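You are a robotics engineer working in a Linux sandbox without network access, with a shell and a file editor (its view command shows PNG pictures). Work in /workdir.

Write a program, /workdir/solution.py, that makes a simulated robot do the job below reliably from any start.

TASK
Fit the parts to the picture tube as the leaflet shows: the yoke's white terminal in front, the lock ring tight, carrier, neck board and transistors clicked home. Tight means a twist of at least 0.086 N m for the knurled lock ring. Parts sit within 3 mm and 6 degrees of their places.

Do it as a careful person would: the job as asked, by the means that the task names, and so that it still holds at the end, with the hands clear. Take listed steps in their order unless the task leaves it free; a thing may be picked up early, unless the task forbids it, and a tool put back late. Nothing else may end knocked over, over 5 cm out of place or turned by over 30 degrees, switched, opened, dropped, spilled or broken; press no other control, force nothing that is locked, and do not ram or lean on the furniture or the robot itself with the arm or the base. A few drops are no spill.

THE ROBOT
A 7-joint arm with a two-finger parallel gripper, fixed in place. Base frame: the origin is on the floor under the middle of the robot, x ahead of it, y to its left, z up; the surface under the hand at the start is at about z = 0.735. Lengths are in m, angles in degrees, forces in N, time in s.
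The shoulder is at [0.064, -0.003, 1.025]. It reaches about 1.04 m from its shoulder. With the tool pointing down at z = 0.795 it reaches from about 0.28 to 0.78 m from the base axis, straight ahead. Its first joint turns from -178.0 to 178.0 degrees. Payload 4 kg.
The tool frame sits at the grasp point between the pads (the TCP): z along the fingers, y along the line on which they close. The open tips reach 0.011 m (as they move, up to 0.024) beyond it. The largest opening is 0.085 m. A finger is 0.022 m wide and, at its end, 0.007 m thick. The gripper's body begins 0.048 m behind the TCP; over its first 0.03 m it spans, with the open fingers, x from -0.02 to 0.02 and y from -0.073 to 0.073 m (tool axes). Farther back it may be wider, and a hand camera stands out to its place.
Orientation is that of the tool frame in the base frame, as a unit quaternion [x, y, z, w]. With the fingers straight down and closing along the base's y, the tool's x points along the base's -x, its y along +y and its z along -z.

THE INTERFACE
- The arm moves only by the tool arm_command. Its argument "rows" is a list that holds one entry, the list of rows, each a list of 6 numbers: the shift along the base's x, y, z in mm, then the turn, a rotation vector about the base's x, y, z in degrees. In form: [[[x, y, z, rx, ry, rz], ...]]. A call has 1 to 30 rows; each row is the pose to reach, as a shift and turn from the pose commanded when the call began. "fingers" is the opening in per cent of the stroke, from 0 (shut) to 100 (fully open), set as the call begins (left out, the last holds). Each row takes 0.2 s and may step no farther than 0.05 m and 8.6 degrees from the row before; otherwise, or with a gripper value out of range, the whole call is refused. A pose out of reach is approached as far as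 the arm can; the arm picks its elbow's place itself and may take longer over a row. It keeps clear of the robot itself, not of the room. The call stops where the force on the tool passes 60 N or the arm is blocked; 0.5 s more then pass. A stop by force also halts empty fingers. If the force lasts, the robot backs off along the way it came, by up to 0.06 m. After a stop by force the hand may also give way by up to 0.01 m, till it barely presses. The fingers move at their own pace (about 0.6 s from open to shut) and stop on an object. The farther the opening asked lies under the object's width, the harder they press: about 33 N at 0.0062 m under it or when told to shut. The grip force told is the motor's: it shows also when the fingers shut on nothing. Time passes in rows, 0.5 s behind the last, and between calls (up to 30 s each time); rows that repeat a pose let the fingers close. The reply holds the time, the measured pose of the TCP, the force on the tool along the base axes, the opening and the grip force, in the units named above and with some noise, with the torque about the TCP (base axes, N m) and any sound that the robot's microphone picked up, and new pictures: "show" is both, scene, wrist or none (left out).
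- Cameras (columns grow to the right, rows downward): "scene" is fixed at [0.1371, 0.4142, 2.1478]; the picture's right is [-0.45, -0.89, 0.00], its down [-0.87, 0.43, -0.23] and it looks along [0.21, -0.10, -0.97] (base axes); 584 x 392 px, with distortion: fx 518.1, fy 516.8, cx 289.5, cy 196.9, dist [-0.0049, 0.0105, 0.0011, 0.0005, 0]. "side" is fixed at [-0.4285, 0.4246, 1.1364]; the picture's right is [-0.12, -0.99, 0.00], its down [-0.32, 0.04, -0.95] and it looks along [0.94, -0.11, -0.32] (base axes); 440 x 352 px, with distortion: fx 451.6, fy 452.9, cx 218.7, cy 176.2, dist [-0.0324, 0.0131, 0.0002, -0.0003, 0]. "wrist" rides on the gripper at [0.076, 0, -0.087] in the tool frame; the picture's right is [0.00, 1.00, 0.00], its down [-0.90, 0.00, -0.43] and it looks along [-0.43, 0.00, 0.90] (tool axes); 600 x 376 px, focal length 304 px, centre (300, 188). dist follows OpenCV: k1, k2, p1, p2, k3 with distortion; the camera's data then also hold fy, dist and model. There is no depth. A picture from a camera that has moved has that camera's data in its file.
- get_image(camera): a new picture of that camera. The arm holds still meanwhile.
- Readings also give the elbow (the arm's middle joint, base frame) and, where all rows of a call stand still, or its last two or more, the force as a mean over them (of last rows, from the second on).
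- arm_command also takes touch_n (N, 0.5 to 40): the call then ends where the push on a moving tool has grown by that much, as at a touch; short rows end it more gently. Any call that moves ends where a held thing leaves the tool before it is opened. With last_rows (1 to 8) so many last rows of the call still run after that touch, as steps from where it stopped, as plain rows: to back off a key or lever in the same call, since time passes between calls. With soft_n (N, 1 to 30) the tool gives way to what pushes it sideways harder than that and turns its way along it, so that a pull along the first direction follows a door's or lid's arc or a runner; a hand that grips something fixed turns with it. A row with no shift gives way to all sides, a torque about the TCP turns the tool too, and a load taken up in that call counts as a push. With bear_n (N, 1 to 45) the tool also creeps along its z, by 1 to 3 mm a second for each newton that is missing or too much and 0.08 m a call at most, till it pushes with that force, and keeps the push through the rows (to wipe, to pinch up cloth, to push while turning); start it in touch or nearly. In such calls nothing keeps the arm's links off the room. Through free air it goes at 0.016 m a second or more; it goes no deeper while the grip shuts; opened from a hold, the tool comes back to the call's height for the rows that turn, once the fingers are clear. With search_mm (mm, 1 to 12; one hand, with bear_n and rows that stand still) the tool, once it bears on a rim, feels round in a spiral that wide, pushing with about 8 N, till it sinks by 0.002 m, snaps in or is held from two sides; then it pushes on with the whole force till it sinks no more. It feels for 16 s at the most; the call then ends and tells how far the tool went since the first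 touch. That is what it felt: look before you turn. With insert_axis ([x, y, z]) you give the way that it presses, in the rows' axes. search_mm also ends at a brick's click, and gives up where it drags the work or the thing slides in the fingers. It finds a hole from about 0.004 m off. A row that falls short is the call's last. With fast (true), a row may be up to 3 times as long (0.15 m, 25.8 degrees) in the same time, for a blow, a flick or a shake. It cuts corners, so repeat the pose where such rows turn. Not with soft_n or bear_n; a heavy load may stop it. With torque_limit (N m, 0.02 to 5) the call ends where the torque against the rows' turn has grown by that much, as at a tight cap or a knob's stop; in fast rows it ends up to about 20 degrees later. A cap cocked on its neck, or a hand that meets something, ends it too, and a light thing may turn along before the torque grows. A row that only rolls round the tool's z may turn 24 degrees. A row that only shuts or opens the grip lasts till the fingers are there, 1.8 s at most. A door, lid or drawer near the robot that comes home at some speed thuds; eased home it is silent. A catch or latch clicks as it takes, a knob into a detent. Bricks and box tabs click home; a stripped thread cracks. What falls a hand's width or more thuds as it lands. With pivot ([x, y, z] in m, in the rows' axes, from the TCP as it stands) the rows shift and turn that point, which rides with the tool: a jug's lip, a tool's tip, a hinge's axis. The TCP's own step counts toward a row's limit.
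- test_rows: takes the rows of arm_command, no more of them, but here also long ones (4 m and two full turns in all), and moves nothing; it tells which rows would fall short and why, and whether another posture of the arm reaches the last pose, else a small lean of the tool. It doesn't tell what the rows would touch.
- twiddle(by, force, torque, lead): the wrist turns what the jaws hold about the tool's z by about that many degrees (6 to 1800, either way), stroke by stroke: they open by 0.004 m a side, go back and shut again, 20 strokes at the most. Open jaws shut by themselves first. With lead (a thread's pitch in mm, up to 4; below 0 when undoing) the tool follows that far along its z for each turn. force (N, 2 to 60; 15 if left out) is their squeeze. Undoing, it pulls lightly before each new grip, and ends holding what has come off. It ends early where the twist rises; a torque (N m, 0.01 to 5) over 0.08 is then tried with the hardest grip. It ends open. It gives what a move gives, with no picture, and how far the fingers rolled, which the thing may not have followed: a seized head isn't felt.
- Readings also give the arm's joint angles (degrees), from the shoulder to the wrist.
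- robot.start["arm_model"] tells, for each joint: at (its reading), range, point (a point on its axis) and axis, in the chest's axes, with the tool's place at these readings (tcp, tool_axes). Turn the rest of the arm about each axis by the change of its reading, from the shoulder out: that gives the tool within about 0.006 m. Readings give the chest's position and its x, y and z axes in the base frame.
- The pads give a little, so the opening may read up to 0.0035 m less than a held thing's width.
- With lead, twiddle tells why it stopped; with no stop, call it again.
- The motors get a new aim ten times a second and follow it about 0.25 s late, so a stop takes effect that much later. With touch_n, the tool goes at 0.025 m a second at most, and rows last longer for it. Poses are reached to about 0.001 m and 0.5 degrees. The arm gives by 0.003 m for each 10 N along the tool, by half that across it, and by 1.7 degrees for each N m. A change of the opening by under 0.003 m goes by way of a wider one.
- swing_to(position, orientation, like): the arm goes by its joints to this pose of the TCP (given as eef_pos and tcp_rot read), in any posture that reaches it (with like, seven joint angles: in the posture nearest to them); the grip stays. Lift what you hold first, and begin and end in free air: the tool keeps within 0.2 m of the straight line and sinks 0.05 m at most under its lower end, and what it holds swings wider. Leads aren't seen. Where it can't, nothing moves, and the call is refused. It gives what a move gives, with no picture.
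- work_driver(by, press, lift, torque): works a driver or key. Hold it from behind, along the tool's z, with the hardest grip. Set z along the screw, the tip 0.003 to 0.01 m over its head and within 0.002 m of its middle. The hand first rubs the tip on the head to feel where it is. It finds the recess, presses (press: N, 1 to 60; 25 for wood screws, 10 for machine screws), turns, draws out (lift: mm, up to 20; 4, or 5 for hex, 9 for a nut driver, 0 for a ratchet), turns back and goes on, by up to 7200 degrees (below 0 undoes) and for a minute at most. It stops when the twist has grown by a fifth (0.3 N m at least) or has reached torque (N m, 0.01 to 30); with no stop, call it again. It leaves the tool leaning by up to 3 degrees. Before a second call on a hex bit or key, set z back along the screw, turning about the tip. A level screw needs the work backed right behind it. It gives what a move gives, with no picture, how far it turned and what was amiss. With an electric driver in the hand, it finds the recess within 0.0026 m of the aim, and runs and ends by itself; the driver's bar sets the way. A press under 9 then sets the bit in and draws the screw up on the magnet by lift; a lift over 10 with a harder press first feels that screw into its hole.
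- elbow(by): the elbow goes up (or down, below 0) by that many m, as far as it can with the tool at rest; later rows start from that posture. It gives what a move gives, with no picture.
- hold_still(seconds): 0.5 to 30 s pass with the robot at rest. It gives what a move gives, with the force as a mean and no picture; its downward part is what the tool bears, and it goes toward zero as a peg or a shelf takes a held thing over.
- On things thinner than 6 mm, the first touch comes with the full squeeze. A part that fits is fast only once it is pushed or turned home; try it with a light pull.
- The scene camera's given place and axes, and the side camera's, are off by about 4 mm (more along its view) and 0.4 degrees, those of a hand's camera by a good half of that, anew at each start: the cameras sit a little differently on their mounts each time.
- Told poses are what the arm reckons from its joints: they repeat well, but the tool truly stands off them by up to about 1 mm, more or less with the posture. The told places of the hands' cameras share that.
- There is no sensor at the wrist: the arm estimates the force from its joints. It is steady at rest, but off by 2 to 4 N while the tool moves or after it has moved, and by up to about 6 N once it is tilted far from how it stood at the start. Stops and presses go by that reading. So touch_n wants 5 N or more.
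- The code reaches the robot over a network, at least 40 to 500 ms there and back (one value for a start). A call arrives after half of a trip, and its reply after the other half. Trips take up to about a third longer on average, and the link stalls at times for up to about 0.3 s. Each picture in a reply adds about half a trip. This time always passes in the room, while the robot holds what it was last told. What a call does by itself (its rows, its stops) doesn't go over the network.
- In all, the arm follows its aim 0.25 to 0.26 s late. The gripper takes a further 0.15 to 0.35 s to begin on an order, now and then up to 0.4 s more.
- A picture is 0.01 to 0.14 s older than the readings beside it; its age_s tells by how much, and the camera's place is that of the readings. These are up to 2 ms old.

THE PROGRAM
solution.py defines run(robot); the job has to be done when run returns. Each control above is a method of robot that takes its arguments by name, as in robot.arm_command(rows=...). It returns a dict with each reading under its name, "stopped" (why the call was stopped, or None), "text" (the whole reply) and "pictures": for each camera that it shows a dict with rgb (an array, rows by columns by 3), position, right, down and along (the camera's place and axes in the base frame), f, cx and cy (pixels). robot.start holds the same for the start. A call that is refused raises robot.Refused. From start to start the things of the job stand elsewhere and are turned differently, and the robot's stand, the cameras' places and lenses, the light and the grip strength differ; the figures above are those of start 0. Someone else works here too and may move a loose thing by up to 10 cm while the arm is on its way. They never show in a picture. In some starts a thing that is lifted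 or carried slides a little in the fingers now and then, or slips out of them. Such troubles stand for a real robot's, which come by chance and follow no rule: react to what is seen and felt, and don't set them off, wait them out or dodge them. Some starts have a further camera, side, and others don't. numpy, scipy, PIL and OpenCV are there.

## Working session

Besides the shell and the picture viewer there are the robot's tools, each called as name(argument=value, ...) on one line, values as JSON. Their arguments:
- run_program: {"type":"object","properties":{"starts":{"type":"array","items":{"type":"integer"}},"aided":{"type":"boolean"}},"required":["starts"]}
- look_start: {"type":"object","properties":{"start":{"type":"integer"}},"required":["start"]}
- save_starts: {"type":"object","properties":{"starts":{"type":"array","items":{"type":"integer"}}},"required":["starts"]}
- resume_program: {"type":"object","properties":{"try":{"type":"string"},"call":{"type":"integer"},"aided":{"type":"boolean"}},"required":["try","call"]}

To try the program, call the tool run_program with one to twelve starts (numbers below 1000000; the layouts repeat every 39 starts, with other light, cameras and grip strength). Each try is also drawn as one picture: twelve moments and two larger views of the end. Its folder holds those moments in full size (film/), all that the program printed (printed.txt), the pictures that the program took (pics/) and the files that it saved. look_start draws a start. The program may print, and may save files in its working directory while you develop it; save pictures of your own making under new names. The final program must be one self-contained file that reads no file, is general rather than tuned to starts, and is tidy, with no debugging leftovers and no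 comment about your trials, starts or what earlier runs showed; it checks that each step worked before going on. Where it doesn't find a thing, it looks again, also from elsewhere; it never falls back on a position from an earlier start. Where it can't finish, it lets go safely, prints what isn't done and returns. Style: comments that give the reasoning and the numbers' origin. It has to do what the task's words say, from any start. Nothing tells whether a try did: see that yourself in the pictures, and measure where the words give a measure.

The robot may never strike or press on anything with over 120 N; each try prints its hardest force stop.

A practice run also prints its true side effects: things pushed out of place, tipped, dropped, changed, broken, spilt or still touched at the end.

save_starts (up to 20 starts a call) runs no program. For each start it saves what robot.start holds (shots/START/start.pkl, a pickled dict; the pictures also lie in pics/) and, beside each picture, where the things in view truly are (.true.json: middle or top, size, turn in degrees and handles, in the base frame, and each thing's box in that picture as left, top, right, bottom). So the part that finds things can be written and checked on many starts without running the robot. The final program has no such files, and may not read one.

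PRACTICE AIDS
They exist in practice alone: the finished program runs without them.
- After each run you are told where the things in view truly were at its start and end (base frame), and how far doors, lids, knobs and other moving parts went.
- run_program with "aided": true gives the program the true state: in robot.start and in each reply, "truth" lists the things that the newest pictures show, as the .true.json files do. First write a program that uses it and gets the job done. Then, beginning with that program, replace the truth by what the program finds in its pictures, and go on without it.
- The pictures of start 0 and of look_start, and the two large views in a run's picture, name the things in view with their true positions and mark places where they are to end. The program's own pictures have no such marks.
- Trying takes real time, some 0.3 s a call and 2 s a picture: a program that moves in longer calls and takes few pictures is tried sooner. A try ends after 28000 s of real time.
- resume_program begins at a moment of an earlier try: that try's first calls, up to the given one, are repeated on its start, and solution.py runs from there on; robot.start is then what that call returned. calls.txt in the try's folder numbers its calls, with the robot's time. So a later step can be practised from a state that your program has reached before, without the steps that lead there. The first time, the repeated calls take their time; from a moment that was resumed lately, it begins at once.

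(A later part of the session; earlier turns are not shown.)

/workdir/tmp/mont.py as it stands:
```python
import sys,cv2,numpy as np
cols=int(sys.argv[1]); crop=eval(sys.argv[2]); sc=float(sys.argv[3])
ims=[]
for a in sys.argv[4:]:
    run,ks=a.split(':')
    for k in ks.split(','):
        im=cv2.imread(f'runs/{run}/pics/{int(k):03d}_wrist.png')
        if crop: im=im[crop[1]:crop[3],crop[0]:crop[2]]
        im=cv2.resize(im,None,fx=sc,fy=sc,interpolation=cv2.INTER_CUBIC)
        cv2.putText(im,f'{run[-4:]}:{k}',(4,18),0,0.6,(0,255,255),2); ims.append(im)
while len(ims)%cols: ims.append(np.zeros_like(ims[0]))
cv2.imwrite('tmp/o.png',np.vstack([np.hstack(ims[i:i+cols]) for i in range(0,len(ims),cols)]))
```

View /workdir/tmp/end058.png

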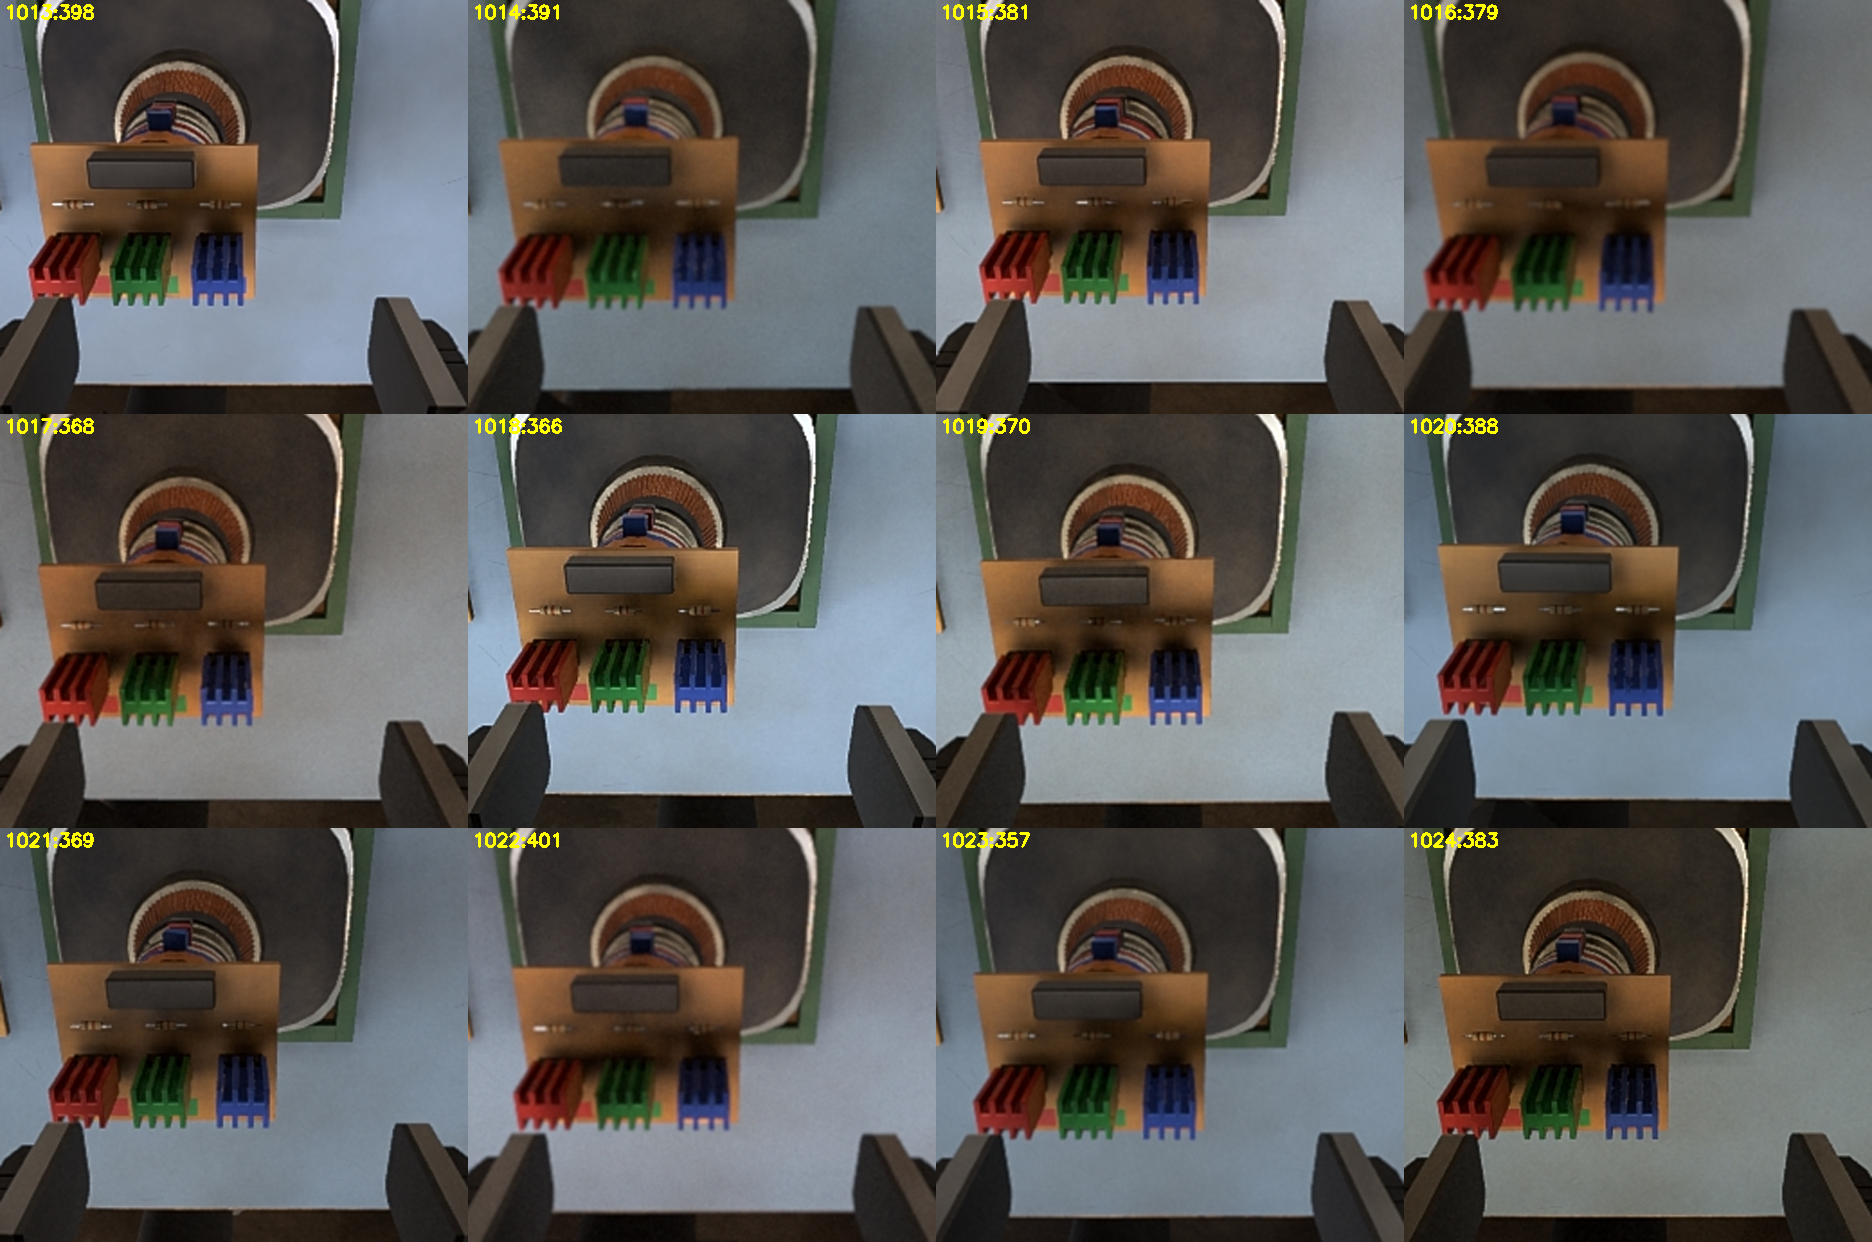

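View /workdir/runs/058_start1013/film.png

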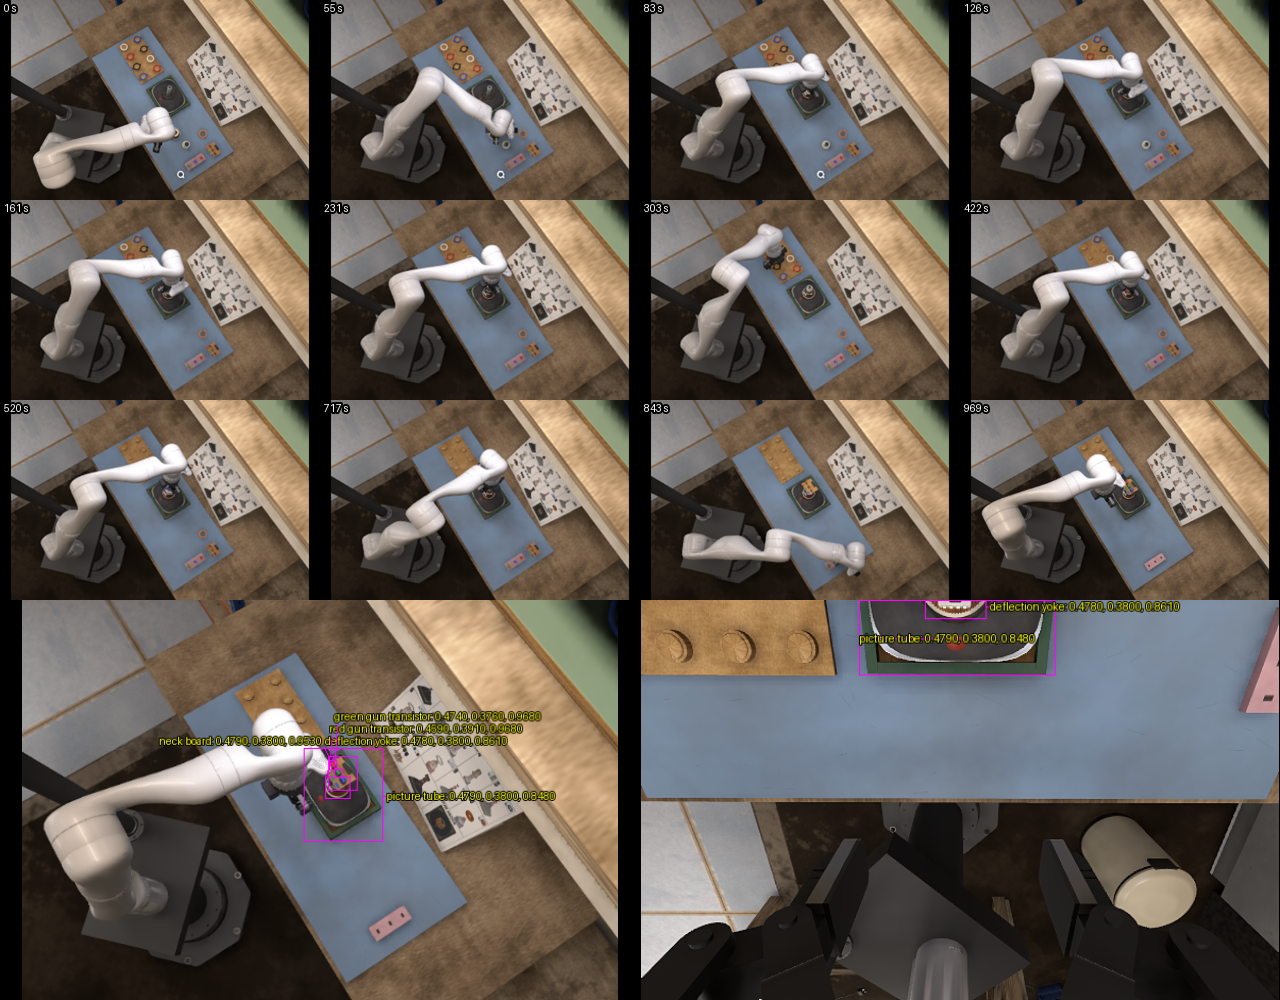

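```bash
cd /workdir && for s in 1013 1015 1020 1021; do echo $s; ls runs/058_start$s/pics/*_wrist.png | xargs -n1 basename | cut -c1-3 | tr '\n' ' '; echo; done
ks(){ ls runs/058_start$1/pics/*_wrist.png | xargs -n1 basename | cut -c1-3 | sed -n "$2p" | sed 's/^0*//' | paste -sd,; }
./py tmp/mont.py 5 "(100,0,500,376)" 0.95 058_start1013:$(ks 1013 24,43); cp tmp/o.png tmp/a1013.png
./py tmp/mont.py 5 "(100,0,500,376)" 0.95 058_start1015:$(ks 1015 15,24) 058_start1020:$(ks 1020 15,29); cp tmp/o.png tmp/a1015.png
n=$(ls runs/058_start1021/pics/*_wrist.png | wc -l); ./py tmp/mont.py 5 "(100,0,500,376)" 0.95 058_start1021:$(ks 1021 $((n-24)),$((n-10))); cp tmp/o.png tmp/a1021.png
```

```text
1013
000 004 005 007 008 010 011 013 015 016 027 035 039 041 048 053 056 057 067 075 077 084 085 091 095 096 105 113 114 121 123 131 132 141 142 147 150 151 152 161 170 171 179 184 187 188 196 200 203 204 212 221 222 229 234 237 238 247 251 254 255 264 270 329 330 339 348 349 355 362 364 373 380 382 391 398 
1015
000 004 005 007 008 010 011 013 017 019 029 037 040 044 053 054 058 059 066 071 076 079 080 086 095 096 105 112 116 117 123 126 130 131 139 140 148 149 158 164 168 169 178 179 185 189 191 197 204 205 212 218 221 222 230 237 240 241 248 257 317 318 324 330 331 339 346 348 356 365 366 371 381 
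1020
000 004 005 007 008 010 011 013 017 019 029 037 040 044 045 047 057 064 073 077 082 083 093 103 104 113 120 124 125 134 137 141 142 143 150 159 160 169 170 177 180 181 190 196 199 200 209 216 217 226 233 236 237 242 247 250 251 257 266 331 333 339 346 347 353 360 362 367 374 376 381 388 
1021
000 004 005 007 008 010 011 013 015 016 024 029 033 035 047 051 056 059 060 070 079 080 086 091 095 096 105 107 112 116 117 126 133 134 143 150 153 154 160 164 167 168 174 182 184 185 192 199 202 203 209 213 216 217 223 228 291 292 298 305 311 312 321 322 328 339 341 347 353 354 363 369 
```

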